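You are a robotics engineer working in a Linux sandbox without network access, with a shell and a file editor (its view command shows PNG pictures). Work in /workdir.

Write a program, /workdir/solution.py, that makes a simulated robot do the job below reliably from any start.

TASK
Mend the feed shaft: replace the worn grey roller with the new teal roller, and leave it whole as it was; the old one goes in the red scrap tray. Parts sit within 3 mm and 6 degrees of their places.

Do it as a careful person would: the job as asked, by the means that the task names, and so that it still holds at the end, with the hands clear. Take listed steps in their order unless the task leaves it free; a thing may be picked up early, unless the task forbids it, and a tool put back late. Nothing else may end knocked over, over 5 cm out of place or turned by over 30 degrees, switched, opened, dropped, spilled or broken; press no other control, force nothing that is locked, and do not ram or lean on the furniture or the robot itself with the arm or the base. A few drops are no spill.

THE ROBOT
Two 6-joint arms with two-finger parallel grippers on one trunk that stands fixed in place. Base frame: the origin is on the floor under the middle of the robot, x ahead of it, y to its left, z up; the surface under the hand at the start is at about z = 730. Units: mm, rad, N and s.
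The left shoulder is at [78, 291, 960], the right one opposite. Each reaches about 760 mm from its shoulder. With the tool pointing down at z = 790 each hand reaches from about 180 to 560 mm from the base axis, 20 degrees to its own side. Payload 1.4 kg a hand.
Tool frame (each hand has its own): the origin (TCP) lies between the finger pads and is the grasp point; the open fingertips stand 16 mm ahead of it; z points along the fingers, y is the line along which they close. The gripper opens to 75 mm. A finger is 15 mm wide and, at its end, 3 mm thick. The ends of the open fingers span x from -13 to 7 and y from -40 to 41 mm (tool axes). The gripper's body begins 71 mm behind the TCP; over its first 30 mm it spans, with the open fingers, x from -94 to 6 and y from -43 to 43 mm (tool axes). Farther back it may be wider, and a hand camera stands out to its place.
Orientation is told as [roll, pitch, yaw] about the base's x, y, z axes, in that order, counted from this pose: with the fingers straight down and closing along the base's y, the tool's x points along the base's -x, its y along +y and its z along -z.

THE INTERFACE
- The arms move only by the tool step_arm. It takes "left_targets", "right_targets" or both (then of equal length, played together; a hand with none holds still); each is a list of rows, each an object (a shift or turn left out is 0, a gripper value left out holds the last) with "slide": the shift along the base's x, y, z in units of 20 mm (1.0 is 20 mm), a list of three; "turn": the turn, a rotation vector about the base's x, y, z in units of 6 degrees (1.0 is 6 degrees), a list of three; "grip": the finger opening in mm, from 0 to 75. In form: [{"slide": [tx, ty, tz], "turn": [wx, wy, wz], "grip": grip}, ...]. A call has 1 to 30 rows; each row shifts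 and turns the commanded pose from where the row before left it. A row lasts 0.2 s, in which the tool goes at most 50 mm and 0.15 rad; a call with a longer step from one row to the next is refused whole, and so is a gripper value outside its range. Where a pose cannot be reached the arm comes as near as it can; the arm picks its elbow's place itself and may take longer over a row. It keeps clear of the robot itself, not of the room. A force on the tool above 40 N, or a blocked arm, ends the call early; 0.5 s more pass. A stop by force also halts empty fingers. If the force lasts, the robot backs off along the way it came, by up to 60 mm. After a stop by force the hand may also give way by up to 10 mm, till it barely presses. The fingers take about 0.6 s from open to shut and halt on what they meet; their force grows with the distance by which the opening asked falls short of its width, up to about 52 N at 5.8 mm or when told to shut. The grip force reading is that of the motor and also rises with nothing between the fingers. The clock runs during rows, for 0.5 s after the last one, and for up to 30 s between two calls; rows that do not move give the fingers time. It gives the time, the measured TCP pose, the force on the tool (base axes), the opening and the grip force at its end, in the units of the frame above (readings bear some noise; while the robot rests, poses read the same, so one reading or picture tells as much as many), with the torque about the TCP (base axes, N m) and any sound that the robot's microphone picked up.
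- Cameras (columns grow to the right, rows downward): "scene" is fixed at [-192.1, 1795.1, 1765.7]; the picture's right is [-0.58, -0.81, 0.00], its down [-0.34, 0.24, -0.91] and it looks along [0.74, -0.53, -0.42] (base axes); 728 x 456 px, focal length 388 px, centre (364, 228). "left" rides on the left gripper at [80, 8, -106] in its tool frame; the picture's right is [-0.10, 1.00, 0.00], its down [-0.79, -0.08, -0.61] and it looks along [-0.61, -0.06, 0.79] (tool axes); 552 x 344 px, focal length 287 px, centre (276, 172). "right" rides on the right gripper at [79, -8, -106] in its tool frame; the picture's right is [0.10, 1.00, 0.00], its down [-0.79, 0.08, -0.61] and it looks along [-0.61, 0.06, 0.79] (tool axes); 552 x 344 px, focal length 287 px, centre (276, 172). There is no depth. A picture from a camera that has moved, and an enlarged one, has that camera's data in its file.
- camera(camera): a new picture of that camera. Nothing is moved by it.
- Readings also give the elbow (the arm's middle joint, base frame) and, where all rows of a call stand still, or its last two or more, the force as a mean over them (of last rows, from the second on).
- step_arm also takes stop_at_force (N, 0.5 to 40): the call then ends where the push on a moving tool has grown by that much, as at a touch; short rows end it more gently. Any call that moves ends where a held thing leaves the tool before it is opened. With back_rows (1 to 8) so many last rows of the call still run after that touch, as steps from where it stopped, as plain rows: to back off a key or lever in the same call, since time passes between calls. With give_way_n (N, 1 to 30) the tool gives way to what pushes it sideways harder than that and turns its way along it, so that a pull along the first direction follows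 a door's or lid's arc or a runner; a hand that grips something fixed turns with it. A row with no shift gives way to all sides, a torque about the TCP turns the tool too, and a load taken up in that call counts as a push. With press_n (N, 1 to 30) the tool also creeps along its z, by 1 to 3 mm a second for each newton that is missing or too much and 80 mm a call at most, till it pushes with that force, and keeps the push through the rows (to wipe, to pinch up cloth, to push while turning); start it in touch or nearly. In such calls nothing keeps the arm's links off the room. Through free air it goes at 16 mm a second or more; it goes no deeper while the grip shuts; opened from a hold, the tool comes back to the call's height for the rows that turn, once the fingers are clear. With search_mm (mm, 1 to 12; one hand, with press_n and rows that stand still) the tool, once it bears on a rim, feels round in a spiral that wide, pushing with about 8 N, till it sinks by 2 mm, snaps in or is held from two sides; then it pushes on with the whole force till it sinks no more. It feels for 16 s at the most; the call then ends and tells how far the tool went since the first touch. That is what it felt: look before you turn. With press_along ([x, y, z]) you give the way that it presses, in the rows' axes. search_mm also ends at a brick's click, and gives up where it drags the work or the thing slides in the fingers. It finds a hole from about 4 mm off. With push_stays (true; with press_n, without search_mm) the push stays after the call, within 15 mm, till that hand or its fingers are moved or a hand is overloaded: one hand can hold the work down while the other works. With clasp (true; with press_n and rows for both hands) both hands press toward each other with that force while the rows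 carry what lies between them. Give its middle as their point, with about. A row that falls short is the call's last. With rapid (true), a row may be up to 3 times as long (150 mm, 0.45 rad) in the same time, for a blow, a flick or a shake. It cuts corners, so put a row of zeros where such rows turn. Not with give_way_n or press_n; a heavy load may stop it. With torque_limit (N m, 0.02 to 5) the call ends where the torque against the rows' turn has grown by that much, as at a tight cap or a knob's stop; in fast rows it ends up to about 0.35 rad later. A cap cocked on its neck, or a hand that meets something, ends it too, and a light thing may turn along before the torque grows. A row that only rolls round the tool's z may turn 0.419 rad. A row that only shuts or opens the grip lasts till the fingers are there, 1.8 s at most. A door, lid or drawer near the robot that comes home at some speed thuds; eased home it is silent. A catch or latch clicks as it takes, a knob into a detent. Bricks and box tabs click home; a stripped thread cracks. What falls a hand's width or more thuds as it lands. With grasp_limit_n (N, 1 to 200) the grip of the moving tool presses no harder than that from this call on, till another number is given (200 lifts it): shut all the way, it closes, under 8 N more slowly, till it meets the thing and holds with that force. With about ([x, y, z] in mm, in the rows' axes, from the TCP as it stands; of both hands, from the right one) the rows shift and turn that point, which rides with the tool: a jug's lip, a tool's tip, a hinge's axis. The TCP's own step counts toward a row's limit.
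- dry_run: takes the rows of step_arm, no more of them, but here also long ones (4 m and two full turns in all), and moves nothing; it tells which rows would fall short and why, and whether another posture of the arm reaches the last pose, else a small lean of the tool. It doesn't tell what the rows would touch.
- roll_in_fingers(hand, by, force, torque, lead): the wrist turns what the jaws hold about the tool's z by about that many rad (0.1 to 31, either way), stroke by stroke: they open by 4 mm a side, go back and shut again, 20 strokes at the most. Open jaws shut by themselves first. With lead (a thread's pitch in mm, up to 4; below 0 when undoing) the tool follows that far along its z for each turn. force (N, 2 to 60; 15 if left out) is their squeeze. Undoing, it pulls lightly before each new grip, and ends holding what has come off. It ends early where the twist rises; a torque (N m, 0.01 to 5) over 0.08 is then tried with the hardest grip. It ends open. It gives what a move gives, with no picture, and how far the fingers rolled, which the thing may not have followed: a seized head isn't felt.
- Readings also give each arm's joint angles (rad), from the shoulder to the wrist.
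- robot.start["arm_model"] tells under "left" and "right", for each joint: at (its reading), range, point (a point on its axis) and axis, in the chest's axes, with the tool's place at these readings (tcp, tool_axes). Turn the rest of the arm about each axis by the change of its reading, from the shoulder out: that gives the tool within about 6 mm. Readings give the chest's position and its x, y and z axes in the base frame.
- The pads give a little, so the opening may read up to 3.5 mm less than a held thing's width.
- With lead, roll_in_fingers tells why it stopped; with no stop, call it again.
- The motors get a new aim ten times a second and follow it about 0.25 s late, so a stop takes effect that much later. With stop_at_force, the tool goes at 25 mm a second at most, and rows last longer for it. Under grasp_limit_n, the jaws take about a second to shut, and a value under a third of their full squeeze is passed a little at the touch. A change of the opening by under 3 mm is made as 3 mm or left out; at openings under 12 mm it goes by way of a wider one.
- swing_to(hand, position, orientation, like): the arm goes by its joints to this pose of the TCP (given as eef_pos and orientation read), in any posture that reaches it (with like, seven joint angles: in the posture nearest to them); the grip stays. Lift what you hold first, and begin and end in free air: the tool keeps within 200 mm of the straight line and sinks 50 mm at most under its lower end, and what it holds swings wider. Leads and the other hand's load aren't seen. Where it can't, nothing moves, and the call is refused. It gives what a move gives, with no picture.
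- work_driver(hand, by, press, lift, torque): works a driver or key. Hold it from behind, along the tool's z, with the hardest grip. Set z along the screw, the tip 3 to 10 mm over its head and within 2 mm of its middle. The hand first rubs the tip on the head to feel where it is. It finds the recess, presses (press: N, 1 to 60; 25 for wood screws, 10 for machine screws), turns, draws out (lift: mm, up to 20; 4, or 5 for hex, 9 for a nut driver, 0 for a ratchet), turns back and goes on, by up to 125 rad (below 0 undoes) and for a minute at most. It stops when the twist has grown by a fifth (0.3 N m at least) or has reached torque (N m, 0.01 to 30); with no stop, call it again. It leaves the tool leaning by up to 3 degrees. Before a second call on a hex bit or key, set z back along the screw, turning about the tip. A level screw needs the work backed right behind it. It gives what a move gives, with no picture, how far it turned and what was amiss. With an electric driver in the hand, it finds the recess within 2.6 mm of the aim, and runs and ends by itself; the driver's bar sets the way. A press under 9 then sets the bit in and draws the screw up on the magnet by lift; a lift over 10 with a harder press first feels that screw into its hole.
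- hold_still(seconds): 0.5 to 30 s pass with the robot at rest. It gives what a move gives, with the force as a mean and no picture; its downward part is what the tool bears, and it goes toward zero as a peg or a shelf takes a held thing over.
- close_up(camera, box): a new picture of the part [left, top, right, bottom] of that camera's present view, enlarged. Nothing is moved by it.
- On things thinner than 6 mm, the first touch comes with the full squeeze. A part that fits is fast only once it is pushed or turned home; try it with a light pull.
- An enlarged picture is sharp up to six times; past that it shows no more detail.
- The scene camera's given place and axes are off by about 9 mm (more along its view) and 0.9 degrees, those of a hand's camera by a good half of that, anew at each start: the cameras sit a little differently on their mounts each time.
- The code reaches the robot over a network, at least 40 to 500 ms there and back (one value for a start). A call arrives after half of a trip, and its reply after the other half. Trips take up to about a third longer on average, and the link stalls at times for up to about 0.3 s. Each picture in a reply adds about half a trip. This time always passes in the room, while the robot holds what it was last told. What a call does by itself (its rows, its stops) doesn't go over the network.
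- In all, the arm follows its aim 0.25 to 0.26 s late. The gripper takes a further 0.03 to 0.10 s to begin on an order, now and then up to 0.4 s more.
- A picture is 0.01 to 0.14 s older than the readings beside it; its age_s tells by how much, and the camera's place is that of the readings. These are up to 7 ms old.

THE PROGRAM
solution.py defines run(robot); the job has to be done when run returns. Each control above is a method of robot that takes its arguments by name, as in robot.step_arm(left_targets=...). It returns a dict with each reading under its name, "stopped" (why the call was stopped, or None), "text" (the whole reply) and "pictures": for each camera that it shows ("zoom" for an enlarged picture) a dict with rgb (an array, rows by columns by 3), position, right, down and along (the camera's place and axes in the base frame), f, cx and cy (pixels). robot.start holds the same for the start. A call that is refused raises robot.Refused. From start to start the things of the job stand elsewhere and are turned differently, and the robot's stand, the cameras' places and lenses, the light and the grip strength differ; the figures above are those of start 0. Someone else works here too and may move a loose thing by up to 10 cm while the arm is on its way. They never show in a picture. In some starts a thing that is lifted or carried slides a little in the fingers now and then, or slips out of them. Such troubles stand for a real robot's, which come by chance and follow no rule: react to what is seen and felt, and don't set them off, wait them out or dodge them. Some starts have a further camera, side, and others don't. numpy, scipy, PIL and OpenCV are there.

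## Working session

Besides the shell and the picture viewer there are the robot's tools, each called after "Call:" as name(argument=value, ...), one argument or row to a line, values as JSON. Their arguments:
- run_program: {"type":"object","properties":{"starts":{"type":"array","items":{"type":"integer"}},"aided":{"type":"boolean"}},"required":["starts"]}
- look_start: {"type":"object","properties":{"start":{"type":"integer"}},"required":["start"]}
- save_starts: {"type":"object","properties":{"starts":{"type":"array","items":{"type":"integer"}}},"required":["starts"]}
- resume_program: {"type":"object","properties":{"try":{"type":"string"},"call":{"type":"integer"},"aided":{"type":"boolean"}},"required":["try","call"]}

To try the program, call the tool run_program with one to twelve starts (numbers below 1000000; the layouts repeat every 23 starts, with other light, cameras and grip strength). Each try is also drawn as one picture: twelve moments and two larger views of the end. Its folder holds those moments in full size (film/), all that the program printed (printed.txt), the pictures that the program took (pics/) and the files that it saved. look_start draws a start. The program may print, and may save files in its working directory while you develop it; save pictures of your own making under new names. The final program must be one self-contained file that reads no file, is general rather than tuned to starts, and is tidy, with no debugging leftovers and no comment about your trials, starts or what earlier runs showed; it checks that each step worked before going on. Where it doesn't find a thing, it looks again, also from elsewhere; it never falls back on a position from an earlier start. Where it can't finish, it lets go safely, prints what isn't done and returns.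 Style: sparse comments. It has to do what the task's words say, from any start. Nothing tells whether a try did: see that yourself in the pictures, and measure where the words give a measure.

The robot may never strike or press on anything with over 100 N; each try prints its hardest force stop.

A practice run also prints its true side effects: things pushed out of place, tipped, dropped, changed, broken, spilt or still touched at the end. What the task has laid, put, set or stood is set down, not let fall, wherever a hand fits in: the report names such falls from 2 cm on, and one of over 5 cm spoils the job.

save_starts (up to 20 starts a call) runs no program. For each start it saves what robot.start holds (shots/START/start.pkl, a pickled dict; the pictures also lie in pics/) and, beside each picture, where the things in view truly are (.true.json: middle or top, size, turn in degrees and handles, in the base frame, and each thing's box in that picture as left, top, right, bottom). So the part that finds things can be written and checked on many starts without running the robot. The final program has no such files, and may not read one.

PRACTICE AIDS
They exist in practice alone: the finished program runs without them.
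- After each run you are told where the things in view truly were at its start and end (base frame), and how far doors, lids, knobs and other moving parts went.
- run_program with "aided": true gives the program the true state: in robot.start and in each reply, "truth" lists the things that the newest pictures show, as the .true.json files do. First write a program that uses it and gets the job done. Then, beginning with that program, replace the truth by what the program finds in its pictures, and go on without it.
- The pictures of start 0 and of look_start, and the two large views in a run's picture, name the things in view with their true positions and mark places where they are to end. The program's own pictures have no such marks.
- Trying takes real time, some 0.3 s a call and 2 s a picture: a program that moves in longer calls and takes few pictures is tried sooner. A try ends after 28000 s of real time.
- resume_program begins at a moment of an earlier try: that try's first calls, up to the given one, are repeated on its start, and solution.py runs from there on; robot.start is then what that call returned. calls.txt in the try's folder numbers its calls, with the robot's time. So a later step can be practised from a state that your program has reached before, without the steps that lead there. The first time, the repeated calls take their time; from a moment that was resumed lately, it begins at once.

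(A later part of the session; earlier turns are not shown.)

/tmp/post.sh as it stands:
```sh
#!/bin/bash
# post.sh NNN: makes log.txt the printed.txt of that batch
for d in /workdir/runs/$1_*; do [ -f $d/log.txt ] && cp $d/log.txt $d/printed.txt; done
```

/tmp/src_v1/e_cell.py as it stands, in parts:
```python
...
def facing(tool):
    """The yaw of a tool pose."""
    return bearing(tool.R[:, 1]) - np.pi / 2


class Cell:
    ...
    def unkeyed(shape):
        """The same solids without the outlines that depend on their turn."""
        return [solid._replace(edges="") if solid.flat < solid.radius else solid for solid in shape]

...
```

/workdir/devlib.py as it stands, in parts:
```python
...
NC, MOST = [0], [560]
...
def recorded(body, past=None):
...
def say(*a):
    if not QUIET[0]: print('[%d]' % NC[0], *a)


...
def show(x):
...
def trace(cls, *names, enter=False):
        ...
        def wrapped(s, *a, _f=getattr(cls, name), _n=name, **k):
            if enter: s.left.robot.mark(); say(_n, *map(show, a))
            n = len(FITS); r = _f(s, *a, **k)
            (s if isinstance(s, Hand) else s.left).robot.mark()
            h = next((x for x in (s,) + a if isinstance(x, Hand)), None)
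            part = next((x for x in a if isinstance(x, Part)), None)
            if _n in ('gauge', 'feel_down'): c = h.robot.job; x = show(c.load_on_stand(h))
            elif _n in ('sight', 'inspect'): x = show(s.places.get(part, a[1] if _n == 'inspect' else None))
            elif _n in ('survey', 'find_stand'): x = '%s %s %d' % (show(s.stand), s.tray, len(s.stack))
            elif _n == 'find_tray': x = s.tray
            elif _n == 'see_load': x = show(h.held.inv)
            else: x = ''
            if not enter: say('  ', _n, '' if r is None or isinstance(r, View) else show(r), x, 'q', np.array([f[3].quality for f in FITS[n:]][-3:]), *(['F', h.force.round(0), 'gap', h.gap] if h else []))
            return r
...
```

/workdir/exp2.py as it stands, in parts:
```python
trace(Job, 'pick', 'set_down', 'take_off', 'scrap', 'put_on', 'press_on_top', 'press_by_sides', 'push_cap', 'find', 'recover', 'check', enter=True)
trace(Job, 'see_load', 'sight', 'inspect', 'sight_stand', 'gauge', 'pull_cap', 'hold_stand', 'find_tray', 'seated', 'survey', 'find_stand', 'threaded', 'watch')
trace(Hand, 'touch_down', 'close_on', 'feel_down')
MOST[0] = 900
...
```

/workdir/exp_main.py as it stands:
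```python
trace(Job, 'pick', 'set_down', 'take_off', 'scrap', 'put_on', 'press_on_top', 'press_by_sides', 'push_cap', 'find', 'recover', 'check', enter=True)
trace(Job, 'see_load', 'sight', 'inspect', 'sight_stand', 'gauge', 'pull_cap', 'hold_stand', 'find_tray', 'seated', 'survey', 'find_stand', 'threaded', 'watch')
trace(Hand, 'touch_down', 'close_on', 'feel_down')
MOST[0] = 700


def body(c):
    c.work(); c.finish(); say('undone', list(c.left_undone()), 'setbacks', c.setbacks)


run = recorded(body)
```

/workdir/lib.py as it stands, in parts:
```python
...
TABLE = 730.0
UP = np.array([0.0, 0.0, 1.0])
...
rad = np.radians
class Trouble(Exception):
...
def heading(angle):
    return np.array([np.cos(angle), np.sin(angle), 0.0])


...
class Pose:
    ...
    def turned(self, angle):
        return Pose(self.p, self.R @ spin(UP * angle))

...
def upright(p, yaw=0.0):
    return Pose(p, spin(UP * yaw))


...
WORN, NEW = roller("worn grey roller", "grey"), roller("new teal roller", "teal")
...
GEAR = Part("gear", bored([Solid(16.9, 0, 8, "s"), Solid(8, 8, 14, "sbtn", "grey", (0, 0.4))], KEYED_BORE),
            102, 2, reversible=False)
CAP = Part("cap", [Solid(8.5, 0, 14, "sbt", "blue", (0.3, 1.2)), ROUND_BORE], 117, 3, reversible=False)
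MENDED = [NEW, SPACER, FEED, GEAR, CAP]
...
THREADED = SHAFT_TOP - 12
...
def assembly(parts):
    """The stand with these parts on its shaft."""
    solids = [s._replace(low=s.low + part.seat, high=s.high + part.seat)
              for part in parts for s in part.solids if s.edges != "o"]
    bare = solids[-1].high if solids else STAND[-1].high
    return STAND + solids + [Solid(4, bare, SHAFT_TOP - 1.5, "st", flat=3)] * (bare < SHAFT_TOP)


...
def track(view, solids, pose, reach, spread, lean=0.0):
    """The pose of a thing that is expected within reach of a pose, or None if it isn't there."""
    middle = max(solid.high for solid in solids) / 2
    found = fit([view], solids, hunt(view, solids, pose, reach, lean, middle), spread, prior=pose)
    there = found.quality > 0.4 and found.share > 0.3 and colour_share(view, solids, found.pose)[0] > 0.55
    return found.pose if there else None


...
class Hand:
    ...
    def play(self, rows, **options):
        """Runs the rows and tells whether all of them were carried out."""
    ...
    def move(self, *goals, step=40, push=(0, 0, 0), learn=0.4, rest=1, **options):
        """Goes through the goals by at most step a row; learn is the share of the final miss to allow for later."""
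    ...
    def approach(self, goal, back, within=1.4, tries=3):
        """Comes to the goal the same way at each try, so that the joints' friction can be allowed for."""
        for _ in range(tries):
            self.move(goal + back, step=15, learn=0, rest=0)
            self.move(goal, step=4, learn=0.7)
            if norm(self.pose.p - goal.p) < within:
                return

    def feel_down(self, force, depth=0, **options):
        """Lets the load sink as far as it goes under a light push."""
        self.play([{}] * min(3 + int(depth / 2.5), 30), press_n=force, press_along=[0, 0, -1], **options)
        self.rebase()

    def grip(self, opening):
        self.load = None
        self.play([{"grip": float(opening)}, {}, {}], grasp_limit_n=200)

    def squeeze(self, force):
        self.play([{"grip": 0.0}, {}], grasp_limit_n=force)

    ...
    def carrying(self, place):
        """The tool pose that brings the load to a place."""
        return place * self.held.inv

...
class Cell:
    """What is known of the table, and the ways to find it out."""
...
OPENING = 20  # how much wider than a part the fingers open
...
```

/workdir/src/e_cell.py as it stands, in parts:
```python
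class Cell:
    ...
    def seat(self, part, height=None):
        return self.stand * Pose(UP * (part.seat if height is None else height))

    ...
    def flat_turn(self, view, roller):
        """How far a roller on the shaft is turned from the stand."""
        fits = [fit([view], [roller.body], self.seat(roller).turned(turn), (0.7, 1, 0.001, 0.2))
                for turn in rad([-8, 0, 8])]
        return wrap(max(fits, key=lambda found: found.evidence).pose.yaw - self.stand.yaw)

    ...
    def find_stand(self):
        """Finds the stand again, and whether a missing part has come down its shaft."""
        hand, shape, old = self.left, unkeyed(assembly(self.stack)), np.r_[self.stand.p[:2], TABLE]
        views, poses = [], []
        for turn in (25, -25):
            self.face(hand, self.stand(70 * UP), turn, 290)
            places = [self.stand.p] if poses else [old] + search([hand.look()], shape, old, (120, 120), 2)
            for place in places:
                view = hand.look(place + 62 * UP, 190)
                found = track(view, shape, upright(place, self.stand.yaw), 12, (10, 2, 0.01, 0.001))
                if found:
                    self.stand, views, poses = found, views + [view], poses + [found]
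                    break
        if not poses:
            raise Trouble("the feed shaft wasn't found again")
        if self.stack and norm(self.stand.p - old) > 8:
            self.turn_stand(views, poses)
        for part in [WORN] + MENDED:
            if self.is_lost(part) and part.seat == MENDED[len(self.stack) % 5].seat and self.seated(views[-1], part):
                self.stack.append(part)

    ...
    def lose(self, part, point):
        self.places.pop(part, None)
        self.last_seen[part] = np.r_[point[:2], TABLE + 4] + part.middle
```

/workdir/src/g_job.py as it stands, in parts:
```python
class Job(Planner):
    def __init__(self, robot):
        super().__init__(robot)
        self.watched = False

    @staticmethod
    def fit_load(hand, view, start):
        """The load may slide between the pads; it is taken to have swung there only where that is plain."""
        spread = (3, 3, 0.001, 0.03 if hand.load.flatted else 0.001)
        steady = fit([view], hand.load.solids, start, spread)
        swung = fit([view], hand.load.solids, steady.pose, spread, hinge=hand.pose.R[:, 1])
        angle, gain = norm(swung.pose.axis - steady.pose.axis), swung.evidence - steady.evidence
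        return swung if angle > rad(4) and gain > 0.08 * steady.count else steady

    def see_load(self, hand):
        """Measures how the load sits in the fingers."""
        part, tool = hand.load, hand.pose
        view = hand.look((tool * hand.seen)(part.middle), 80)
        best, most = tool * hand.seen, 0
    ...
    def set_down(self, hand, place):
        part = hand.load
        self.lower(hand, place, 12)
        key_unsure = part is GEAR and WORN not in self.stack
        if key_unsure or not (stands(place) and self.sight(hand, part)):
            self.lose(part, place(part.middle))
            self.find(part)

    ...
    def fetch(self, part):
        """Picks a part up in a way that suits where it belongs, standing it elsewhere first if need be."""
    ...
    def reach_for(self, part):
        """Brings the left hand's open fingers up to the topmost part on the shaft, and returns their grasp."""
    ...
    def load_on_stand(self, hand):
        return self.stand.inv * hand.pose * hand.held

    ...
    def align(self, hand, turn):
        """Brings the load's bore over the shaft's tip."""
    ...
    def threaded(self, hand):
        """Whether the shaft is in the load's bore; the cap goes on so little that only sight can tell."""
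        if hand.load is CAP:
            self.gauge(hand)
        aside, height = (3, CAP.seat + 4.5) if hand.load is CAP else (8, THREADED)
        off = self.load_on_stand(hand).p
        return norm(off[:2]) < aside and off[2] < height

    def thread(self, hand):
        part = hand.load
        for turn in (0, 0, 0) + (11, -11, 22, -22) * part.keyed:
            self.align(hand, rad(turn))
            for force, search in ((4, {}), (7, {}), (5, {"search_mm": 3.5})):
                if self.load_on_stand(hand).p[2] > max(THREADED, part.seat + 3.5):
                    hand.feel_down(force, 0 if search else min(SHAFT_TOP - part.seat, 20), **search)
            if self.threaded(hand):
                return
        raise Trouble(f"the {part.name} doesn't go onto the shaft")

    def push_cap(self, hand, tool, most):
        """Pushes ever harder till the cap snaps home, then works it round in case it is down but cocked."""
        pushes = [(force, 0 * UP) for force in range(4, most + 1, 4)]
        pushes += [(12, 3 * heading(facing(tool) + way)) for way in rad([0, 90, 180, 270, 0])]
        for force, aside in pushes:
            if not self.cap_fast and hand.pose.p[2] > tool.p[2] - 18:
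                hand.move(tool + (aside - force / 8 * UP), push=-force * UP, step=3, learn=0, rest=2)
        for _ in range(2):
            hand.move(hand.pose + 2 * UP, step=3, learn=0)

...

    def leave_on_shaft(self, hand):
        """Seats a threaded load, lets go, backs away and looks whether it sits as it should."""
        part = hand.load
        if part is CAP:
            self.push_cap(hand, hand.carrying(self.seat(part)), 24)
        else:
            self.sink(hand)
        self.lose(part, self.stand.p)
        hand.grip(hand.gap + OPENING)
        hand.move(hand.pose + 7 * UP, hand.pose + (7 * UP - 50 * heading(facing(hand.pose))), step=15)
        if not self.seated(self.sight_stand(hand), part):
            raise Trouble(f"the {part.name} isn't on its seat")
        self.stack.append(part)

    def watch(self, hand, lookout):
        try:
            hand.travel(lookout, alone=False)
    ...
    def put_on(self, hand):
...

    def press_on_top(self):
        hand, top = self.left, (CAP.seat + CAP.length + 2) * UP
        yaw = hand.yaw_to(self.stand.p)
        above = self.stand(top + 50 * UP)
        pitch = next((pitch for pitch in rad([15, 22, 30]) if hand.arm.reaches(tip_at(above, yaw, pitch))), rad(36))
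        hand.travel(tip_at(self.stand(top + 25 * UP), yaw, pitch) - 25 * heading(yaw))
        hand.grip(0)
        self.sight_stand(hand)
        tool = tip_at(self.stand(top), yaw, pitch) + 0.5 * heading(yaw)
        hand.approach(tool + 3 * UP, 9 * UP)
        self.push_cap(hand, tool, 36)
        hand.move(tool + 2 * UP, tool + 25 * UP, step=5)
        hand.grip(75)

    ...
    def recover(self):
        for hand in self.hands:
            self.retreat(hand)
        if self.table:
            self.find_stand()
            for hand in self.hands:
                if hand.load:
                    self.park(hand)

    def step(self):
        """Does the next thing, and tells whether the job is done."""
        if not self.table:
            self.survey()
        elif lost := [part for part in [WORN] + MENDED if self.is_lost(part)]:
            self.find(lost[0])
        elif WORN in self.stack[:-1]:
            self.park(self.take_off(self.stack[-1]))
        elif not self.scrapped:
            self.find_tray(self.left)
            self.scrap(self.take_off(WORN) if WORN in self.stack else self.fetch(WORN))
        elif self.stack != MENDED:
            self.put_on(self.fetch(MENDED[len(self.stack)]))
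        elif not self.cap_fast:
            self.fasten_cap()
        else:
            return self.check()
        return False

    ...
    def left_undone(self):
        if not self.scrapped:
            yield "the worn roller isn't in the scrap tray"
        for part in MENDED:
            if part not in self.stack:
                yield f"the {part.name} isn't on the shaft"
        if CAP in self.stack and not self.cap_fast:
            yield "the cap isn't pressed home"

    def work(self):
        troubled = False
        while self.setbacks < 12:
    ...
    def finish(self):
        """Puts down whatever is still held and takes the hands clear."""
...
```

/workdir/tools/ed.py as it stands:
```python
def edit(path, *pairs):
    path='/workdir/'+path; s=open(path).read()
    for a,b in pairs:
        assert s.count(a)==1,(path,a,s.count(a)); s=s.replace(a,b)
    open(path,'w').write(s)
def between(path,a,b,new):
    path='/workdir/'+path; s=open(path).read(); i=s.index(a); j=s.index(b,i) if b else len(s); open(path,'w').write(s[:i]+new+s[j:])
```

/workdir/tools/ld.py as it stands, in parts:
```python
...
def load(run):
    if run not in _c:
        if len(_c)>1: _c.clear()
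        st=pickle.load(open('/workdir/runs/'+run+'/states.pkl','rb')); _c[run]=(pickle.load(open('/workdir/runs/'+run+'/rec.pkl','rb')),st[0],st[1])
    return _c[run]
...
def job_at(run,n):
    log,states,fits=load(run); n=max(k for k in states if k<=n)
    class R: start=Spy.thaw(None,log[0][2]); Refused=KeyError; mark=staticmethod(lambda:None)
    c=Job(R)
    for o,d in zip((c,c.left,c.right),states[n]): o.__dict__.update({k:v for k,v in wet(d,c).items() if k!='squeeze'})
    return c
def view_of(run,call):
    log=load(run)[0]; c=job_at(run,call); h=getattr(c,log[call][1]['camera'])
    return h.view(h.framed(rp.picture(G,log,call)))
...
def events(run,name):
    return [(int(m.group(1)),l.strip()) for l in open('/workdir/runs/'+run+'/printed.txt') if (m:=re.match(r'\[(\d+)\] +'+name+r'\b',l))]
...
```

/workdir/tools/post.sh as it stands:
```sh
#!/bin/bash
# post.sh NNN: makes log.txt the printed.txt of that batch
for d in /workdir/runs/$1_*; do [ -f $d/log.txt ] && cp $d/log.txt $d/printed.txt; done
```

```bash
cd /workdir; cp -r src /tmp/src_050; python3 - <<'EOF'
import sys; sys.path.insert(0,'/tmp')
from ed import *
between('src/g_job.py','    def thread(self, hand):','    def push_cap(','''    def feel_on(self, hand):
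        """Pushes the load onto the shaft's tip, lightly at first, and feels round for it if it stays on top."""
        part = hand.load
        for force, search in ((4, {}), (7, {}), (5, {"search_mm": 3.5})):
            if self.load_on_stand(hand).p[2] > THREADED:
                hand.feel_down(force, 0 if search else 20, **search)

    def ease_on(self, hand):
        """Lowers the cap bit by bit and shifts it where it rests, since a sudden drop would jolt the gear round."""
        aside, stops = 0 * UP, 0
        for _ in range(14):
            height = self.load_on_stand(hand).p[2]
            if height < CAP.seat + 2.5:
                return
            hand.move(hand.carrying(self.seat(CAP, height - 2.2)) + aside, step=0.7, learn=0)
            if self.load_on_stand(hand).p[2] > height - 0.7:
                stops += 1
                aside = 0.8 * np.sqrt(stops) * heading(2.4 * stops)

    def thread(self, hand):
        part = hand.load
        for turn in (0, 0, 0) + (11, -11, 22, -22) * part.keyed:
            self.align(hand, rad(turn))
            (self.ease_on if part is CAP else self.feel_on)(hand)
            if self.threaded(hand):
                return
        raise Trouble(f"the {part.name} doesn't go onto the shaft")

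''')
edit('src/g_job.py',
("""        part = hand.load
        for force, search in ((4, {}), (7""","""        for force, search in ((4, {}), (7"""),
("""        self.watched = False
""","""        self.watched = self.askew = False
"""),
("""    def leave_on_shaft(self, hand):""","""    @staticmethod
    def back_off(hand):
        hand.grip(hand.gap + OPENING)
        hand.move(hand.pose + 7 * UP, hand.pose + (7 * UP - 50 * heading(facing(hand.pose))), step=15)

    def leave_on_shaft(self, hand):"""),
("""        self.lose(part, self.stand.p)
        hand.grip(hand.gap + OPENING)
        hand.move(hand.pose + 7 * UP, hand.pose + (7 * UP - 50 * heading(facing(hand.pose))), step=15)
""","""        self.lose(part, self.stand.p)
        self.back_off(hand)
"""),
("""    def press_on_top(self):""","""    def true_up(self):
        \"\"\"Turns the new roller back, and with it what rests on it, if it has turned within its key's play.\"\"\"
        for tries_left in range(3 * (self.setbacks < 6), -1, -1):
            turn = np.mean([self.flat_turn(view, NEW) for view in self.find_stand()])
            self.askew = abs(turn) > rad(4.5)
            if not (self.askew and tries_left):
                return
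            hand, grasp = self.left, self.reach_for(NEW)
            tool = self.seat(NEW).turned(turn) * grasp.tool
            hand.approach(tool, -12 * heading(facing(tool)))
            hand.squeeze(20)
            hand.move(self.stand.turned(-turn) * self.stand.inv * hand.pose, step=2, learn=0)
            self.back_off(hand)

    def press_on_top(self):"""),
("""        elif self.stack != MENDED:
            self.put_on(self.fetch(MENDED[len(self.stack)]))
""","""        elif self.stack != MENDED:
            part = MENDED[len(self.stack)]
            if part is GEAR:
                self.true_up()
            self.put_on(self.fetch(part))
"""),
("""        self.find_stand()
        tray = self.tray
""","""        self.true_up()
        tray = self.tray
"""),
("""            yield "the cap isn't pressed home"
""","""            yield "the cap isn't pressed home"
        if self.askew:
            yield "the new roller isn't in line with the shaft's flat"
"""))
edit('src/e_cell.py',
("for turn in rad([-8, 0, 8])]","for turn in rad([-16, -8, 0, 8, 16])]"),
('''"""Finds the stand again, and whether a missing part has come down its shaft."""''','''"""Finds the stand again, and whether a missing part has come down its shaft; returns the views of it."""'''),
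("""                self.stack.append(part)

    def is_lost""","""                self.stack.append(part)
        return views

    def is_lost"""))
EOF
./build.sh; sed -n '/def feel_on/,/def thread/p' src/g_job.py | head -12
cat > /tmp/ft3.py <<'EOF'
exec(open('/tmp/ld.py').read())
for run in sys.argv[1:]:
    log,states,fits=load(run); n=events(run,'find_stand')[-1][0]; T={}
    for i in range(n+1): T.update({t['name']:t for t in log[i][2].get('truth',[]) if 'centre' in t})
    true=(T['new teal roller']['yaw']-T['feed shaft stand']['yaw']+180)%360-180 if T else 0
    c=job_at(run,n); ns=[i for i in range(n-5,n+1) if log[i][0]=='close_up']; out=[]
    for i in ns:
        v=view_of(run,i); f=track(v,unkeyed(assembly(c.stack)),upright([*c.stand.p[:2],TABLE],c.stand.yaw),12,(10,2,.01,.001)); c2=copy(c); c2.stand=f
        out.append('%+.1f (%+.1f)'%(np.degrees(c.flat_turn(v,NEW))-true,np.degrees(c2.flat_turn(v,NEW))-true))
    print(run,'true',true,*out)
EOF
python3 /tmp/ft3.py $(ls runs | grep -E '^045') & python3 /tmp/ft3.py $(ls runs | grep -E '^044') > /tmp/o44; wait; cat /tmp/o44
```

```text
    def feel_on(self, hand):
        """Pushes the load onto the shaft's tip, lightly at first, and feels round for it if it stays on top."""
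        for force, search in ((4, {}), (7, {}), (5, {"search_mm": 3.5})):
            if self.load_on_stand(hand).p[2] > THREADED:
                hand.feel_down(force, 0 if search else 20, **search)

    def ease_on(self, hand):
        """Lowers the cap bit by bit and shifts it where it rests, since a sudden drop would jolt the gear round."""
        aside, stops = 0 * UP, 0
        for _ in range(14):
            height = self.load_on_stand(hand).p[2]
            if height < CAP.seat + 2.5:
045_start31 true 23.0 -0.9 (-2.2) -2.0 (-2.0)
045_start37 true 1.0 -1.7 (-1.8) -1.7 (-1.7)
045_start38 true -1.0 -0.6 (-0.4) +0.2 (+0.2)
045_start46 true -2.0 +1.7 (+2.0) +2.1 (+2.1)
045_start47 true 1.0 -1.7 (-1.7) -1.2 (-1.1)
045_start48 true -1.0 +0.2 (+0.2) -0.4 (-0.4)
045_start49 true 0.0 +1.2 (+1.4) -0.1 (-0.1)
045_start51 true 0.0 -1.8 (-0.6) -0.8 (-0.8)
045_start52 true 1.0 -1.4 (-1.2) -2.2 (-2.2)
045_start53 true -3.0 -0.5 (-0.8) -0.6 (-0.6)
045_start54 true -1.0 +1.9 (+2.5) +0.9 (+2.8)
045_start55 true 1.0 -1.1 (-0.9) +1.7 (+1.7)
044_start31 true 0 +2.2 (+2.1) +1.7 (+1.8)
044_start37 true 0 -4.6 (-4.7) -4.7 (-4.7)
044_start38 true 0 +5.7 (+5.8) +6.1 (+6.1)
044_start39 true 0 -0.6 (-0.7) -0.2 (+0.1)
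044_start40 true 0 -0.9 (-0.3) -0.1 (-0.2)
044_start42 true 0 +3.4 (+3.8) +2.2 (+2.3)
044_start46 true 0 -1.2 (-1.0) -2.9 (-1.8)
044_start47 true 0 +1.0 (+1.3) +2.0 (+1.9)
044_start48 true 0 -0.9 (-0.7) -1.2 (-1.2)
044_start49 true 0 +0.9 (+1.3) +0.8 (+0.9)
044_start50 true 0 -1.9 (-1.7) -1.1 (-1.1)
044_start51 true 0 -1.3 (-1.3) -0.9 (-0.8)
```

```bash
cd /workdir; sed -i 's/self.askew = abs(turn) > rad(4.5)/self.askew = abs(turn) > rad(4)/' src/g_job.py
sed -i "s/'press_on_top', 'press_by_sides', 'push_cap'/'press_on_top', 'press_by_sides', 'true_up', 'reach_for', 'push_cap'/" exp_main.py exp.py
sed -i "s/trace(Hand, 'touch_down', 'close_on', 'feel_down')/trace(Hand, 'touch_down', 'close_on', 'feel_down'); trace(Job, 'ease_on')/" exp_main.py exp.py
sed -i "s/if _n in ('gauge', 'feel_down'): c/if _n in ('gauge', 'feel_down', 'ease_on'): c/" devlib.py
cat >> devlib.py <<'EOF'


_flat_turn = Cell.flat_turn


def flat_turn(s, view, roller):
    r = _flat_turn(s, view, roller)
    if roller is NEW: say('   flat_turn %.1f' % np.degrees(r))
    return r


Cell.flat_turn = flat_turn
EOF
head -3 exp_main.py > exp2.py; cat >> exp2.py <<'EOF'
MOST[0] = 700
NAMES = 'bronze bush', 'new teal roller', 'shaft spacer', 'feed roller', 'drive gear'
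SEEN, DONE = {}, set()


def tr(c):
    SEEN.update({t['name']: t for t in c.left.robot.last['truth'] if 'centre' in t})
    return [int(SEEN[n]['yaw'] - SEEN['feed shaft stand']['yaw'] + 180) % 360 - 180 for n in NAMES if n in SEEN], SEEN['feed shaft stand']['yaw']


_true_up = Job.true_up


def true_up(c):
    if len(c.stack) not in DONE:
        DONE.add(len(c.stack)); tr(c)
        hand, grasp = c.left, c.reach_for(NEW); say('R before', tr(c), show(grasp))
        tool = c.seat(NEW) * grasp.tool; turn = rad([9, -18, 18, -9][int(c.stand.p[0] + len(c.stack)) % 4])
        hand.approach(tool, -12 * heading(facing(tool))); hand.squeeze(20)
        hand.move(c.stand.turned(turn) * c.stand.inv * hand.pose, step=2, learn=0)
        c.back_off(hand); say('R turned by %.0f' % np.degrees(turn), tr(c))
    _true_up(c); say('R trued', tr(c))


Job.true_up = true_up


def body(c):
    c.work(); c.finish(); say('undone', list(c.left_undone()), 'setbacks', c.setbacks)


run = recorded(body)
EOF
./build.sh devlib.py exp2.py
```

```text
(no output)
```

Call:
run_program(
  starts=[56,57,58,59,60,61,62,63,64,65,71,74],
  aided=true,
)

```text
start 56: the program ran to its end; ended at 833 s after 468 calls; force stops 0; side effects: none; picture: runs/051_start56/film.png
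truly, at the start (base frame, mm): feed shaft stand middle [547.0, 94.0, 792.0], turned -133.0 degrees; new teal roller middle [529.0, -225.0, 754.0], turned -28.0 degrees; shaft spacer middle [547.0, 94.0, 798.0], turned -133.0 degrees; feed roller middle [547.0, 94.0, 819.0], turned -133.0 degrees; drive gear middle [547.0, 94.0, 839.0], turned -133.0 degrees; retaining cap middle [547.0, 94.0, 854.0], turned -133.0 degrees; worn grey roller middle [549.0, 91.0, 775.0], turned -133.0 degrees; scrap top [498.0, 243.0, 734.0], turned -87.0 degrees; roller board middle [509.0, -136.0, 734.0], turned -82.0 degrees; red scrap tray middle [498.0, 243.0, 746.0], turned -87.0 degrees
truly, at the end (base frame, mm): feed shaft stand middle [547.0, 96.0, 792.0], turned -130.0 degrees; bronze bush middle [547.0, 96.0, 755.0], turned -127.0 degrees; new teal roller middle [550.0, 94.0, 775.0], turned -130.0 degrees; shaft spacer middle [547.0, 96.0, 798.0], turned -138.0 degrees; feed roller middle [547.0, 96.0, 819.0], turned -148.0 degrees; drive gear middle [547.0, 96.0, 839.0], turned -129.0 degrees; retaining cap middle [547.0, 96.0, 854.0], turned -131.0 degrees; worn grey roller middle [500.0, 242.0, 749.0], turned -98.0 degrees; scrap top [499.0, 243.0, 734.0], turned -87.0 degrees; red scrap tray middle [499.0, 243.0, 746.0], turned -87.0 degrees; roller board middle [509.0, -136.0, 734.0], turned -82.0 degrees
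Setback: the feed roller isn't where it was
[468] undone [] setbacks 1

start 57: the program ran to its end; ended at 708 s after 437 calls; force stops 0; side effects: none; picture: runs/051_start57/film.png
truly, at the start (base frame, mm): feed shaft stand middle [464.0, 1.0, 792.0], turned -98.0 degrees; new teal roller middle [399.0, -255.0, 754.0], turned -8.0 degrees; drive gear middle [464.0, 1.0, 839.0], turned -98.0 degrees; retaining cap middle [464.0, 1.0, 854.0], turned -98.0 degrees; worn grey roller middle [467.0, 0.0, 775.0], turned -98.0 degrees; scrap top [396.0, 152.0, 734.0], turned -112.0 degrees; red scrap tray middle [396.0, 152.0, 746.0], turned -112.0 degrees; roller board middle [383.0, -231.0, 734.0], turned -76.0 degrees; feed shaft leaflet middle [670.0, -49.0, 863.0], turned -83.0 degrees
truly, at the end (base frame, mm): feed shaft stand middle [464.0, 1.0, 792.0], turned -98.0 degrees; new teal roller middle [468.0, 1.0, 775.0], turned -96.0 degrees; shaft spacer middle [464.0, 1.0, 798.0], turned -96.0 degrees; feed roller middle [464.0, 1.0, 819.0], turned -96.0 degrees; drive gear middle [464.0, 1.0, 839.0], turned -103.0 degrees; retaining cap middle [464.0, 1.0, 854.0], turned -95.0 degrees; worn grey roller middle [399.0, 154.0, 749.0], turned -92.0 degrees; scrap top [397.0, 152.0, 734.0], turned -112.0 degrees; roller board middle [383.0, -231.0, 734.0], turned -76.0 degrees; red scrap tray middle [397.0, 152.0, 746.0], turned -112.0 degrees
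Setback: the new teal roller isn't on its seat
[437] undone [] setbacks 1

start 58: the program ran to its end; ended at 804 s after 506 calls; force stops 0; side effects: none; picture: runs/051_start58/film.png
truly, at the start (base frame, mm): feed shaft stand middle [472.0, -76.0, 792.0], turned -124.0 degrees; new teal roller middle [545.0, -277.0, 752.0], turned -154.0 degrees; shaft spacer middle [472.0, -76.0, 798.0], turned -124.0 degrees; feed roller middle [472.0, -76.0, 819.0], turned -124.0 degrees; drive gear middle [472.0, -76.0, 839.0], turned -124.0 degrees; retaining cap middle [472.0, -76.0, 854.0], turned -124.0 degrees; worn grey roller middle [475.0, -78.0, 775.0], turned -124.0 degrees; scrap top [465.0, 127.0, 734.0], turned -94.0 degrees; roller board middle [447.0, -287.0, 734.0], turned -63.0 degrees; red scrap tray middle [465.0, 127.0, 746.0], turned -94.0 degrees
truly, at the end (base frame, mm): feed shaft stand middle [472.0, -75.0, 792.0], turned -122.0 degrees; bronze bush middle [472.0, -75.0, 755.0], turned -99.0 degrees; new teal roller middle [475.0, -77.0, 775.0], turned -122.0 degrees; shaft spacer middle [471.0, -75.0, 798.0], turned -122.0 degrees; feed roller middle [472.0, -75.0, 819.0], turned -104.0 degrees; drive gear middle [471.0, -75.0, 839.0], turned -124.0 degrees; retaining cap middle [472.0, -75.0, 854.0], turned -124.0 degrees; worn grey roller middle [468.0, 129.0, 749.0], turned -90.0 degrees; scrap top [466.0, 126.0, 734.0], turned -94.0 degrees; roller board middle [448.0, -287.0, 734.0], turned -63.0 degrees; red scrap tray middle [466.0, 126.0, 746.0], turned -94.0 degrees
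Setback: the feed roller isn't where it was
[506] undone [] setbacks 1

start 59: the program ran to its end; ended at 767 s after 422 calls; force stops 0; side effects: none; picture: runs/051_start59/film.png
truly, at the start (base frame, mm): feed shaft stand middle [440.0, 51.0, 792.0], turned -12.0 degrees; new teal roller middle [624.0, -154.0, 754.0], turned -153.0 degrees; shaft spacer middle [440.0, 51.0, 798.0], turned -12.0 degrees; feed roller middle [440.0, 51.0, 819.0], turned -12.0 degrees; drive gear middle [440.0, 51.0, 839.0], turned -12.0 degrees; retaining cap middle [440.0, 51.0, 854.0], turned -12.0 degrees; worn grey roller middle [441.0, 55.0, 775.0], turned -12.0 degrees; scrap top [285.0, 161.0, 734.0], turned -50.0 degrees; red scrap tray middle [285.0, 161.0, 746.0], turned -50.0 degrees; roller board middle [601.0, -194.0, 734.0], turned -48.0 degrees
truly, at the end (base frame, mm): feed shaft stand middle [440.0, 51.0, 792.0], turned -11.0 degrees; bronze bush middle [440.0, 51.0, 755.0], turned -20.0 degrees; new teal roller middle [441.0, 55.0, 775.0], turned -8.0 degrees; shaft spacer middle [440.0, 51.0, 798.0], turned -7.0 degrees; feed roller middle [440.0, 51.0, 819.0], turned -12.0 degrees; drive gear middle [440.0, 51.0, 839.0], turned -9.0 degrees; retaining cap middle [440.0, 51.0, 854.0], turned -10.0 degrees; worn grey roller middle [292.0, 164.0, 749.0], turned -73.0 degrees; scrap top [285.0, 161.0, 734.0], turned -50.0 degrees; red scrap tray middle [285.0, 161.0, 746.0], turned -50.0 degrees; roller board middle [601.0, -194.0, 734.0], turned -48.0 degrees
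[422] undone [] setbacks 0

start 60: the program ran to its end; ended at 636 s after 384 calls; force stops 0; side effects: none; picture: runs/051_start60/film.png
truly, at the start (base frame, mm): feed shaft stand middle [473.0, 148.0, 792.0], turned -91.0 degrees; new teal roller middle [398.0, -24.0, 754.0], turned 161.0 degrees; shaft spacer middle [473.0, 148.0, 798.0], turned -91.0 degrees; feed roller middle [473.0, 148.0, 819.0], turned -91.0 degrees; drive gear middle [473.0, 148.0, 839.0], turned -91.0 degrees; retaining cap middle [473.0, 148.0, 854.0], turned -91.0 degrees; worn grey roller middle [476.0, 148.0, 775.0], turned -91.0 degrees; scrap top [422.0, 336.0, 734.0], turned -95.0 degrees; roller board middle [380.0, -96.0, 734.0], turned -73.0 degrees; red scrap tray middle [422.0, 336.0, 746.0], turned -95.0 degrees; feed shaft leaflet middle [665.0, 167.0, 863.0], turned -95.0 degrees
truly, at the end (base frame, mm): feed shaft stand middle [473.0, 149.0, 792.0], turned -91.0 degrees; new teal roller middle [477.0, 149.0, 775.0], turned -90.0 degrees; shaft spacer middle [473.0, 149.0, 798.0], turned -93.0 degrees; feed roller middle [473.0, 149.0, 819.0], turned -93.0 degrees; drive gear middle [473.0, 148.0, 839.0], turned -90.0 degrees; retaining cap middle [473.0, 149.0, 854.0], turned -93.0 degrees; worn grey roller middle [421.0, 338.0, 749.0], turned -63.0 degrees; scrap top [423.0, 336.0, 734.0], turned -95.0 degrees; red scrap tray middle [423.0, 336.0, 746.0], turned -95.0 degrees; roller board middle [380.0, -96.0, 734.0], turned -73.0 degrees
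[384] undone [] setbacks 0

start 61: the program ran to its end; ended at 669 s after 402 calls; force stops 0; side effects: none; picture: runs/051_start61/film.png
truly, at the start (base frame, mm): feed shaft stand middle [470.0, 191.0, 792.0], turned -55.0 degrees; new teal roller middle [450.0, -90.0, 754.0], turned 39.0 degrees; shaft spacer middle [470.0, 191.0, 798.0], turned -55.0 degrees; feed roller middle [470.0, 191.0, 819.0], turned -55.0 degrees; drive gear middle [470.0, 191.0, 839.0], turned -55.0 degrees; retaining cap middle [470.0, 191.0, 854.0], turned -55.0 degrees; worn grey roller middle [473.0, 193.0, 775.0], turned -55.0 degrees; scrap top [521.0, 351.0, 734.0], turned -72.0 degrees; roller board middle [502.0, -15.0, 734.0], turned -82.0 degrees; red scrap tray middle [521.0, 351.0, 746.0], turned -72.0 degrees
truly, at the end (base frame, mm): feed shaft stand middle [471.0, 190.0, 792.0], turned -52.0 degrees; new teal roller middle [473.0, 192.0, 775.0], turned -53.0 degrees; shaft spacer middle [470.0, 190.0, 798.0], turned -58.0 degrees; feed roller middle [470.0, 190.0, 819.0], turned -50.0 degrees; drive gear middle [470.0, 190.0, 839.0], turned -57.0 degrees; retaining cap middle [471.0, 190.0, 854.0], turned -52.0 degrees; worn grey roller middle [516.0, 353.0, 749.0], turned 5.0 degrees; scrap top [522.0, 351.0, 734.0], turned -72.0 degrees; red scrap tray middle [522.0, 351.0, 746.0], turned -72.0 degrees
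[402] undone [] setbacks 0

start 62: the program ran to its end; ended at 624 s after 405 calls; force stops 0; side effects: none; picture: runs/051_start62/film.png
truly, at the start (base frame, mm): feed shaft stand middle [472.0, -8.0, 792.0], turned -82.0 degrees; new teal roller middle [430.0, -259.0, 754.0], turned 179.0 degrees; feed roller middle [472.0, -8.0, 819.0], turned -82.0 degrees; drive gear middle [472.0, -8.0, 839.0], turned -82.0 degrees; retaining cap middle [472.0, -8.0, 854.0], turned -82.0 degrees; worn grey roller middle [476.0, -8.0, 775.0], turned -82.0 degrees; scrap top [457.0, 166.0, 734.0], turned -78.0 degrees; red scrap tray middle [457.0, 166.0, 746.0], turned -78.0 degrees; roller board middle [508.0, -277.0, 734.0], turned -78.0 degrees
truly, at the end (base frame, mm): feed shaft stand middle [473.0, -7.0, 792.0], turned -84.0 degrees; bronze bush middle [474.0, -7.0, 755.0], turned -74.0 degrees; new teal roller middle [477.0, -6.0, 775.0], turned -84.0 degrees; shaft spacer middle [474.0, -7.0, 798.0], turned -77.0 degrees; feed roller middle [474.0, -7.0, 819.0], turned -73.0 degrees; drive gear middle [474.0, -7.0, 839.0], turned -80.0 degrees; retaining cap middle [473.0, -7.0, 854.0], turned -85.0 degrees; worn grey roller middle [458.0, 170.0, 749.0], turned -22.0 degrees; scrap top [459.0, 165.0, 734.0], turned -78.0 degrees; roller board middle [508.0, -277.0, 734.0], turned -78.0 degrees; red scrap tray middle [459.0, 165.0, 746.0], turned -78.0 degrees
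[405] undone [] setbacks 0

start 63: the program ran to its end; ended at 611 s after 394 calls; force stops 0; side effects: none; picture: runs/051_start63/film.png
truly, at the start (base frame, mm): feed shaft stand middle [478.0, 63.0, 792.0], turned -108.0 degrees; new teal roller middle [393.0, -240.0, 754.0], turned -47.0 degrees; shaft spacer middle [478.0, 63.0, 798.0], turned -108.0 degrees; feed roller middle [478.0, 63.0, 819.0], turned -108.0 degrees; drive gear middle [478.0, 63.0, 839.0], turned -108.0 degrees; retaining cap middle [478.0, 63.0, 854.0], turned -108.0 degrees; worn grey roller middle [481.0, 62.0, 775.0], turned -108.0 degrees; scrap top [479.0, 259.0, 734.0], turned -87.0 degrees; roller board middle [408.0, -147.0, 734.0], turned -96.0 degrees; red scrap tray middle [479.0, 259.0, 746.0], turned -87.0 degrees; feed shaft leaflet middle [718.0, 89.0, 863.0], turned -80.0 degrees
truly, at the end (base frame, mm): feed shaft stand middle [478.0, 63.0, 792.0], turned -108.0 degrees; bronze bush middle [478.0, 62.0, 755.0], turned -100.0 degrees; new teal roller middle [482.0, 62.0, 775.0], turned -108.0 degrees; shaft spacer middle [478.0, 63.0, 798.0], turned -108.0 degrees; feed roller middle [478.0, 63.0, 819.0], turned -103.0 degrees; drive gear middle [478.0, 63.0, 839.0], turned -109.0 degrees; retaining cap middle [478.0, 63.0, 854.0], turned -109.0 degrees; worn grey roller middle [482.0, 259.0, 749.0], turned -72.0 degrees; scrap top [480.0, 259.0, 734.0], turned -87.0 degrees; red scrap tray middle [480.0, 259.0, 746.0], turned -87.0 degrees; roller board middle [408.0, -147.0, 734.0], turned -96.0 degrees
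[394] undone [] setbacks 0

start 64: the program ran to its end; ended at 578 s after 382 calls; force stops 0; side effects: none; picture: runs/051_start64/film.png
truly, at the start (base frame, mm): feed shaft stand middle [434.0, 35.0, 792.0], turned -86.0 degrees; new teal roller middle [400.0, -174.0, 754.0], turned -173.0 degrees; shaft spacer middle [434.0, 35.0, 798.0], turned -86.0 degrees; feed roller middle [434.0, 35.0, 819.0], turned -86.0 degrees; drive gear middle [434.0, 35.0, 839.0], turned -86.0 degrees; retaining cap middle [434.0, 35.0, 854.0], turned -86.0 degrees; worn grey roller middle [438.0, 36.0, 775.0], turned -86.0 degrees; scrap top [613.0, 128.0, 734.0], turned -145.0 degrees; roller board middle [336.0, -149.0, 734.0], turned -148.0 degrees; feed shaft leaflet middle [615.0, -269.0, 863.0], turned -130.0 degrees; red scrap tray middle [613.0, 128.0, 746.0], turned -145.0 degrees
truly, at the end (base frame, mm): feed shaft stand middle [434.0, 36.0, 792.0], turned -85.0 degrees; bronze bush middle [435.0, 36.0, 755.0], turned -83.0 degrees; new teal roller middle [438.0, 37.0, 775.0], turned -83.0 degrees; shaft spacer middle [435.0, 36.0, 798.0], turned -76.0 degrees; feed roller middle [435.0, 36.0, 819.0], turned -81.0 degrees; drive gear middle [435.0, 36.0, 839.0], turned -84.0 degrees; retaining cap middle [434.0, 36.0, 854.0], turned -83.0 degrees; worn grey roller middle [619.0, 133.0, 749.0], turned -84.0 degrees; scrap top [613.0, 128.0, 734.0], turned -145.0 degrees; roller board middle [336.0, -149.0, 734.0], turned -148.0 degrees; feed shaft leaflet middle [615.0, -269.0, 863.0], turned -130.0 degrees
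[382] undone [] setbacks 0

start 65: the program ran to its end; ended at 713 s after 408 calls; force stops 0; side effects: none; picture: runs/051_start65/film.png
truly, at the start (base frame, mm): feed shaft stand middle [478.0, 106.0, 792.0], turned -153.0 degrees; new teal roller middle [494.0, -103.0, 754.0], turned -151.0 degrees; feed roller middle [478.0, 106.0, 819.0], turned -153.0 degrees; drive gear middle [478.0, 106.0, 839.0], turned -153.0 degrees; worn grey roller middle [480.0, 103.0, 775.0], turned -153.0 degrees; scrap top [579.0, 323.0, 734.0], turned -67.0 degrees; red scrap tray middle [579.0, 323.0, 746.0], turned -67.0 degrees; roller board middle [533.0, -147.0, 734.0], turned -102.0 degrees
truly, at the end (base frame, mm): feed shaft stand middle [480.0, 106.0, 792.0], turned -151.0 degrees; bronze bush middle [480.0, 106.0, 755.0], turned -150.0 degrees; new teal roller middle [482.0, 103.0, 775.0], turned -153.0 degrees; shaft spacer middle [480.0, 106.0, 798.0], turned -137.0 degrees; feed roller middle [480.0, 106.0, 819.0], turned -152.0 degrees; drive gear middle [481.0, 106.0, 839.0], turned -155.0 degrees; retaining cap middle [480.0, 106.0, 854.0], turned -153.0 degrees; worn grey roller middle [579.0, 322.0, 749.0], turned -108.0 degrees; scrap top [580.0, 323.0, 734.0], turned -67.0 degrees; red scrap tray middle [580.0, 323.0, 746.0], turned -67.0 degrees; roller board middle [534.0, -147.0, 734.0], turned -102.0 degrees
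Setback: the spacer isn't where it was
[408] undone [] setbacks 1

start 71: the program ran to its end; ended at 783 s after 421 calls; force stops 0; side effects: none; picture: runs/051_start71/film.png
truly, at the start (base frame, mm): feed shaft stand middle [419.0, -61.0, 792.0], turned -51.0 degrees; new teal roller middle [602.0, -52.0, 754.0], turned 120.0 degrees; shaft spacer middle [419.0, -61.0, 798.0], turned -51.0 degrees; feed roller middle [419.0, -61.0, 819.0], turned -51.0 degrees; drive gear middle [419.0, -61.0, 839.0], turned -51.0 degrees; retaining cap middle [419.0, -61.0, 854.0], turned -51.0 degrees; worn grey roller middle [422.0, -58.0, 775.0], turned -51.0 degrees; scrap top [302.0, 103.0, 734.0], turned -43.0 degrees; red scrap tray middle [302.0, 103.0, 746.0], turned -43.0 degrees
truly, at the end (base frame, mm): feed shaft stand middle [420.0, -59.0, 792.0], turned -52.0 degrees; bronze bush middle [420.0, -59.0, 755.0], turned -55.0 degrees; new teal roller middle [423.0, -58.0, 775.0], turned -54.0 degrees; shaft spacer middle [420.0, -60.0, 798.0], turned -51.0 degrees; feed roller middle [420.0, -60.0, 819.0], turned -50.0 degrees; drive gear middle [419.0, -60.0, 839.0], turned -52.0 degrees; retaining cap middle [420.0, -59.0, 854.0], turned -47.0 degrees; worn grey roller middle [304.0, 110.0, 749.0], turned -60.0 degrees; scrap top [303.0, 101.0, 734.0], turned -43.0 degrees; red scrap tray middle [303.0, 101.0, 746.0], turned -43.0 degrees
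[421] undone [] setbacks 0

start 74: the program ran to its end; ended at 663 s after 426 calls; force stops 0; side effects: none; picture: runs/051_start74/film.png
truly, at the start (base frame, mm): feed shaft stand middle [464.0, 80.0, 792.0], turned -99.0 degrees; new teal roller middle [591.0, -199.0, 752.0], turned 153.0 degrees; shaft spacer middle [464.0, 80.0, 798.0], turned -99.0 degrees; feed roller middle [464.0, 80.0, 819.0], turned -99.0 degrees; drive gear middle [464.0, 80.0, 839.0], turned -99.0 degrees; retaining cap middle [464.0, 80.0, 854.0], turned -99.0 degrees; worn grey roller middle [467.0, 79.0, 775.0], turned -99.0 degrees; scrap top [513.0, 288.0, 734.0], turned -78.0 degrees; roller board middle [490.0, -129.0, 734.0], turned -80.0 degrees; red scrap tray middle [513.0, 288.0, 746.0], turned -78.0 degrees
truly, at the end (base frame, mm): feed shaft stand middle [464.0, 80.0, 792.0], turned -99.0 degrees; bronze bush middle [464.0, 80.0, 755.0], turned -98.0 degrees; new teal roller middle [468.0, 79.0, 775.0], turned -98.0 degrees; shaft spacer middle [464.0, 80.0, 798.0], turned -153.0 degrees; feed roller middle [464.0, 80.0, 819.0], turned -100.0 degrees; drive gear middle [464.0, 80.0, 839.0], turned -100.0 degrees; retaining cap middle [464.0, 80.0, 854.0], turned -97.0 degrees; worn grey roller middle [515.0, 293.0, 749.0], turned -69.0 degrees; scrap top [514.0, 288.0, 734.0], turned -78.0 degrees; red scrap tray middle [514.0, 288.0, 746.0], turned -78.0 degrees; roller board middle [490.0, -129.0, 734.0], turned -80.0 degrees
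Setback: the spacer slipped out of the left hand
[426] undone [] setbacks 1
```

```bash
cd /workdir; /tmp/post.sh 051; for r in runs/051_*; do echo $r; grep -hE "\] R |flat_turn|Setback|END|undone" $r/log.txt | sed -E 's/  +/ /g; s/flat_turn/ft/' | tr '\n' ' ' | cut -c1-700; echo; done
```

```text
runs/051_start56
Setback: the feed roller isn't where it was [296] R before ([-1, 0, -9, -18, -9], -130.0) G(yaw -180 pitch 36) [304] R turned by -9 ([-5, -7, -15, -24, -9], -130.0) [309] ft -6.5 [309] ft -6.6 [325] ft 0.5 [325] ft 0.2 [325] R trued ([1, 0, -8, -18, -9], -130.0) [422] R before ([1, 0, -8, -17, 1], -130.0) G(yaw -180 pitch 36) [430] R turned by -18 ([-14, -17, -25, -34, -16], -130.0) [435] ft -17.2 [435] ft -16.8 [453] ft -0.2 [453] ft -0.4 [453] R trued ([3, 0, -8, -18, 1], -130.0) [468] undone [] setbacks 1 

runs/051_start57
Setback: the new teal roller isn't on its seat [268] R before ([3, 3, 1, 1, 5], -98.0) G(yaw -202 pitch 36) [276] R turned by 9 ([8, 12, 10, 10, 5], -98.0) [281] ft 10.3 [281] ft 10.8 [299] ft -0.5 [299] ft 0.3 [299] R trued ([8, 1, -1, -1, 5], -98.0) [395] R before ([-3, 1, 2, 2, -4], -98.0) G(yaw -202 pitch 36) [401] R turned by -18 ([-17, -16, -15, -15, -22], -98.0) [406] ft -17.9 [406] ft -17.3 [422] ft 0.8 [422] ft 0.6 [422] R trued ([-17, 2, 2, 2, -5], -98.0) [437] undone [] setbacks 1 

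runs/051_start58
Setback: the feed roller isn't where it was [313] R before ([1, -5, -4, 14, -2], -122.0) G(yaw -202 pitch 36) [321] R turned by -18 ([-4, -23, -22, -5, -2], -122.0) [326] ft -11.3 [326] ft -20.9 [342] ft -4.1 [342] ft -5.3 [356] ft 1.1 [356] ft -0.2 [356] R trued ([17, -1, -1, 17, -2], -122.0) [464] R before ([17, -1, -1, 18, -3], -122.0) G(yaw -202 pitch 36) [470] R turned by 9 ([25, 8, 8, 27, 6], -122.0) [475] ft 9.0 [475] ft 8.5 [491] ft 1.1 [491] ft 0.5 [491] R trued ([23, 0, 0, 18, -2], -122.0) [506] undone [] setbacks 1 

runs/051_start59
[266] R before ([0, -1, 2, -9, 1], -12.0) G(yaw 90 pitch 36) [276] R turned by -18 ([-16, -19, -20, -25, 1], -12.0) [281] ft -8.4 [281] ft -19.4 [297] ft -7.0 [297] ft -6.8 [313] ft -2.8 [313] ft -2.6 [313] R trued ([-13, -2, -2, -6, 1], -12.0) [392] R before ([-13, -2, -2, -6, 0], -12.0) G(yaw 90 pitch 36) [402] R turned by 9 ([-9, 3, 4, -1, 2], -11.0) [407] ft 1.5 [407] ft 1.0 [407] R trued ([-9, 3, 4, -1, 2], -11.0) [422] undone [] setbacks 0 

runs/051_start60
[242] R before ([1, 3, 0, 0, -4], -91.0) G(yaw -202 pitch 36) [250] R turned by -9 ([1, -7, -10, -10, -4], -91.0) [255] ft -8.4 [255] ft -8.3 [271] ft -0.8 [271] ft -0.4 [271] R trued ([1, 1, -2, -2, -4], -91.0) [340] R before ([9, 1, -2, -2, 1], -91.0) G(yaw -202 pitch 36) [350] R turned by -18 ([1, -17, -21, -21, -18], -91.0) [355] ft -17.5 [355] ft -17.9 [369] ft -1.2 [369] ft -0.6 [369] R trued ([1, 1, -2, -2, 1], -91.0) [384] undone [] setbacks 0 

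runs/051_start61
[260] R before ([-1, 0, -7, -2, 47], -54.0) G(yaw 90 pitch 36) [266] R turned by 18 ([13, 18, 12, 19, 47], -54.0) [271] ft 17.2 [271] ft 10.0 [287] ft -0.3 [287] ft 1.3 [287] R trued ([13, 1, -4, 3, 47], -54.0) [362] R before ([0, 1, -4, 4, 0], -54.0) G(yaw 90 pitch 36) [368] R turned by 9 ([4, 5, 0, 7, 2], -50.0) [373] ft 7.6 [373] ft 7.2 [387] ft -0.0 [387] ft 0.6 [387] R trued ([6, -1, -6, 2, -5], -52.0) [402] undone [] setbacks 0 

runs/051_start62
[264] R before ([2, 0, 3, 5, 1], -82.0) G(yaw 90 pitch 36) [274] R turned by 18 ([13, 18, 22, 24, 1], -82.0) [279] ft 16.9 [279] ft 14.8 [293] ft -2.2 [293] ft -0.1 [293] R trued ([11, 0, 5, 7, 1], -82.0) [363] R before ([11, 0, 5, 7, 1], -82.0) G(yaw 90 pitch 36) [369] R turned by -9 ([5, -6, 0, 3, -3], -85.0) [374] ft -9.4 [374] ft -9.2 [390] ft -3.7 [390] ft -2.2 [390] R trued ([10, 0, 7, 11, 4], -84.0) [405] undone [] setbacks 0 

runs/051_start63
[253] R before ([0, -2, -2, 3, -18], -108.0) G(yaw -202 pitch 36) [261] R turned by -18 ([-10, -18, -18, -14, -18], -108.0) [266] ft -16.9 [266] ft -18.4 [282] ft 0.6 [282] ft 1.0 [282] R trued ([8, 1, 0, 5, -18], -108.0) [352] R before ([8, 1, 1, 6, 0], -108.0) G(yaw -202 pitch 36) [360] R turned by -9 ([1, -7, -7, -2, -8], -108.0) [365] ft -7.5 [365] ft -7.7 [379] ft -1.1 [379] ft -0.2 [379] R trued ([8, 0, 0, 5, -1], -108.0) [394] undone [] setbacks 0 

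runs/051_start64
[243] R before ([0, 0, 5, 0, -12], -85.0) G(yaw -202 pitch 36) [251] R turned by 18 ([16, 18, 23, 18, -12], -85.0) [256] ft 16.6 [256] ft 15.3 [272] ft -0.3 [272] ft 0.9 [272] R trued ([1, 2, 7, 3, -12], -85.0) [340] R before ([1, 1, 6, 2, -1], -85.0) G(yaw -202 pitch 36) [348] R turned by 9 ([10, 10, 16, 12, 9], -85.0) [353] ft 8.7 [353] ft 9.0 [367] ft 0.8 [367] ft 0.7 [367] R trued ([2, 2, 9, 4, 1], -85.0) [382] undone [] setbacks 0 

runs/051_start65
Setback: the spacer isn't where it was [268] R before ([0, 2, 18, 3, 8], -151.0) G(yaw -158 pitch 36) [278] R turned by -18 ([-14, -17, 1, -15, 8], -151.0) [283] ft -13.2 [283] ft -13.2 [297] ft -2.3 [297] ft -1.9 [297] R trued ([-2, -4, 13, -3, 8], -151.0) [364] R before ([-2, -4, 13, -3, -2], -151.0) G(yaw -158 pitch 36) [372] R turned by 9 ([7, 5, 22, 7, 5], -151.0) [377] ft 7.1 [377] ft 6.3 [393] ft 1.1 [393] ft 0.2 [393] R trued ([1, -2, 14, -1, -4], -151.0) [408] undone [] setbacks 1 

runs/051_start71
[256] R before ([0, 3, -1, -1, 19], -51.0) G(yaw 90 pitch 36) [264] R turned by 9 ([0, 9, 6, 8, 19], -51.0) [269] ft 8.3 [269] ft 7.0 [285] ft 3.3 [285] ft 0.4 [285] R trued ([-5, 2, -1, 1, 19], -51.0) [361] R before ([-5, 2, -1, -1, -2], -51.0) G(yaw 90 pitch 36) [369] R turned by -18 ([-18, -16, -17, -17, -14], -52.0) [374] ft -12.5 [374] ft -18.1 [390] ft -1.8 [390] ft -7.1 [406] ft -1.4 [406] ft -5.6 [406] R trued ([-3, -2, 1, 2, 0], -52.0) [421] undone [] setbacks 0 

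runs/051_start74
Setback: the spacer slipped out of the left hand [284] R before ([-1, 0, -54, 0, -2], -99.0) G(yaw -202 pitch 36) [292] R turned by 18 ([13, 18, -36, 17, -2], -99.0) [297] ft 17.6 [297] ft 17.8 [313] ft -0.3 [313] ft -0.0 [313] R trued ([-1, 1, -54, 0, -2], -99.0) [382] R before ([0, 0, -55, -2, -2], -99.0) G(yaw -202 pitch 36) [390] R turned by 9 ([9, 9, -47, 7, 7], -99.0) [395] ft 7.9 [395] ft 8.5 [411] ft -0.1 [411] ft 0.8 [411] R trued ([1, 1, -54, -1, -1], -99.0) [426] undone [] setbacks 1 
```

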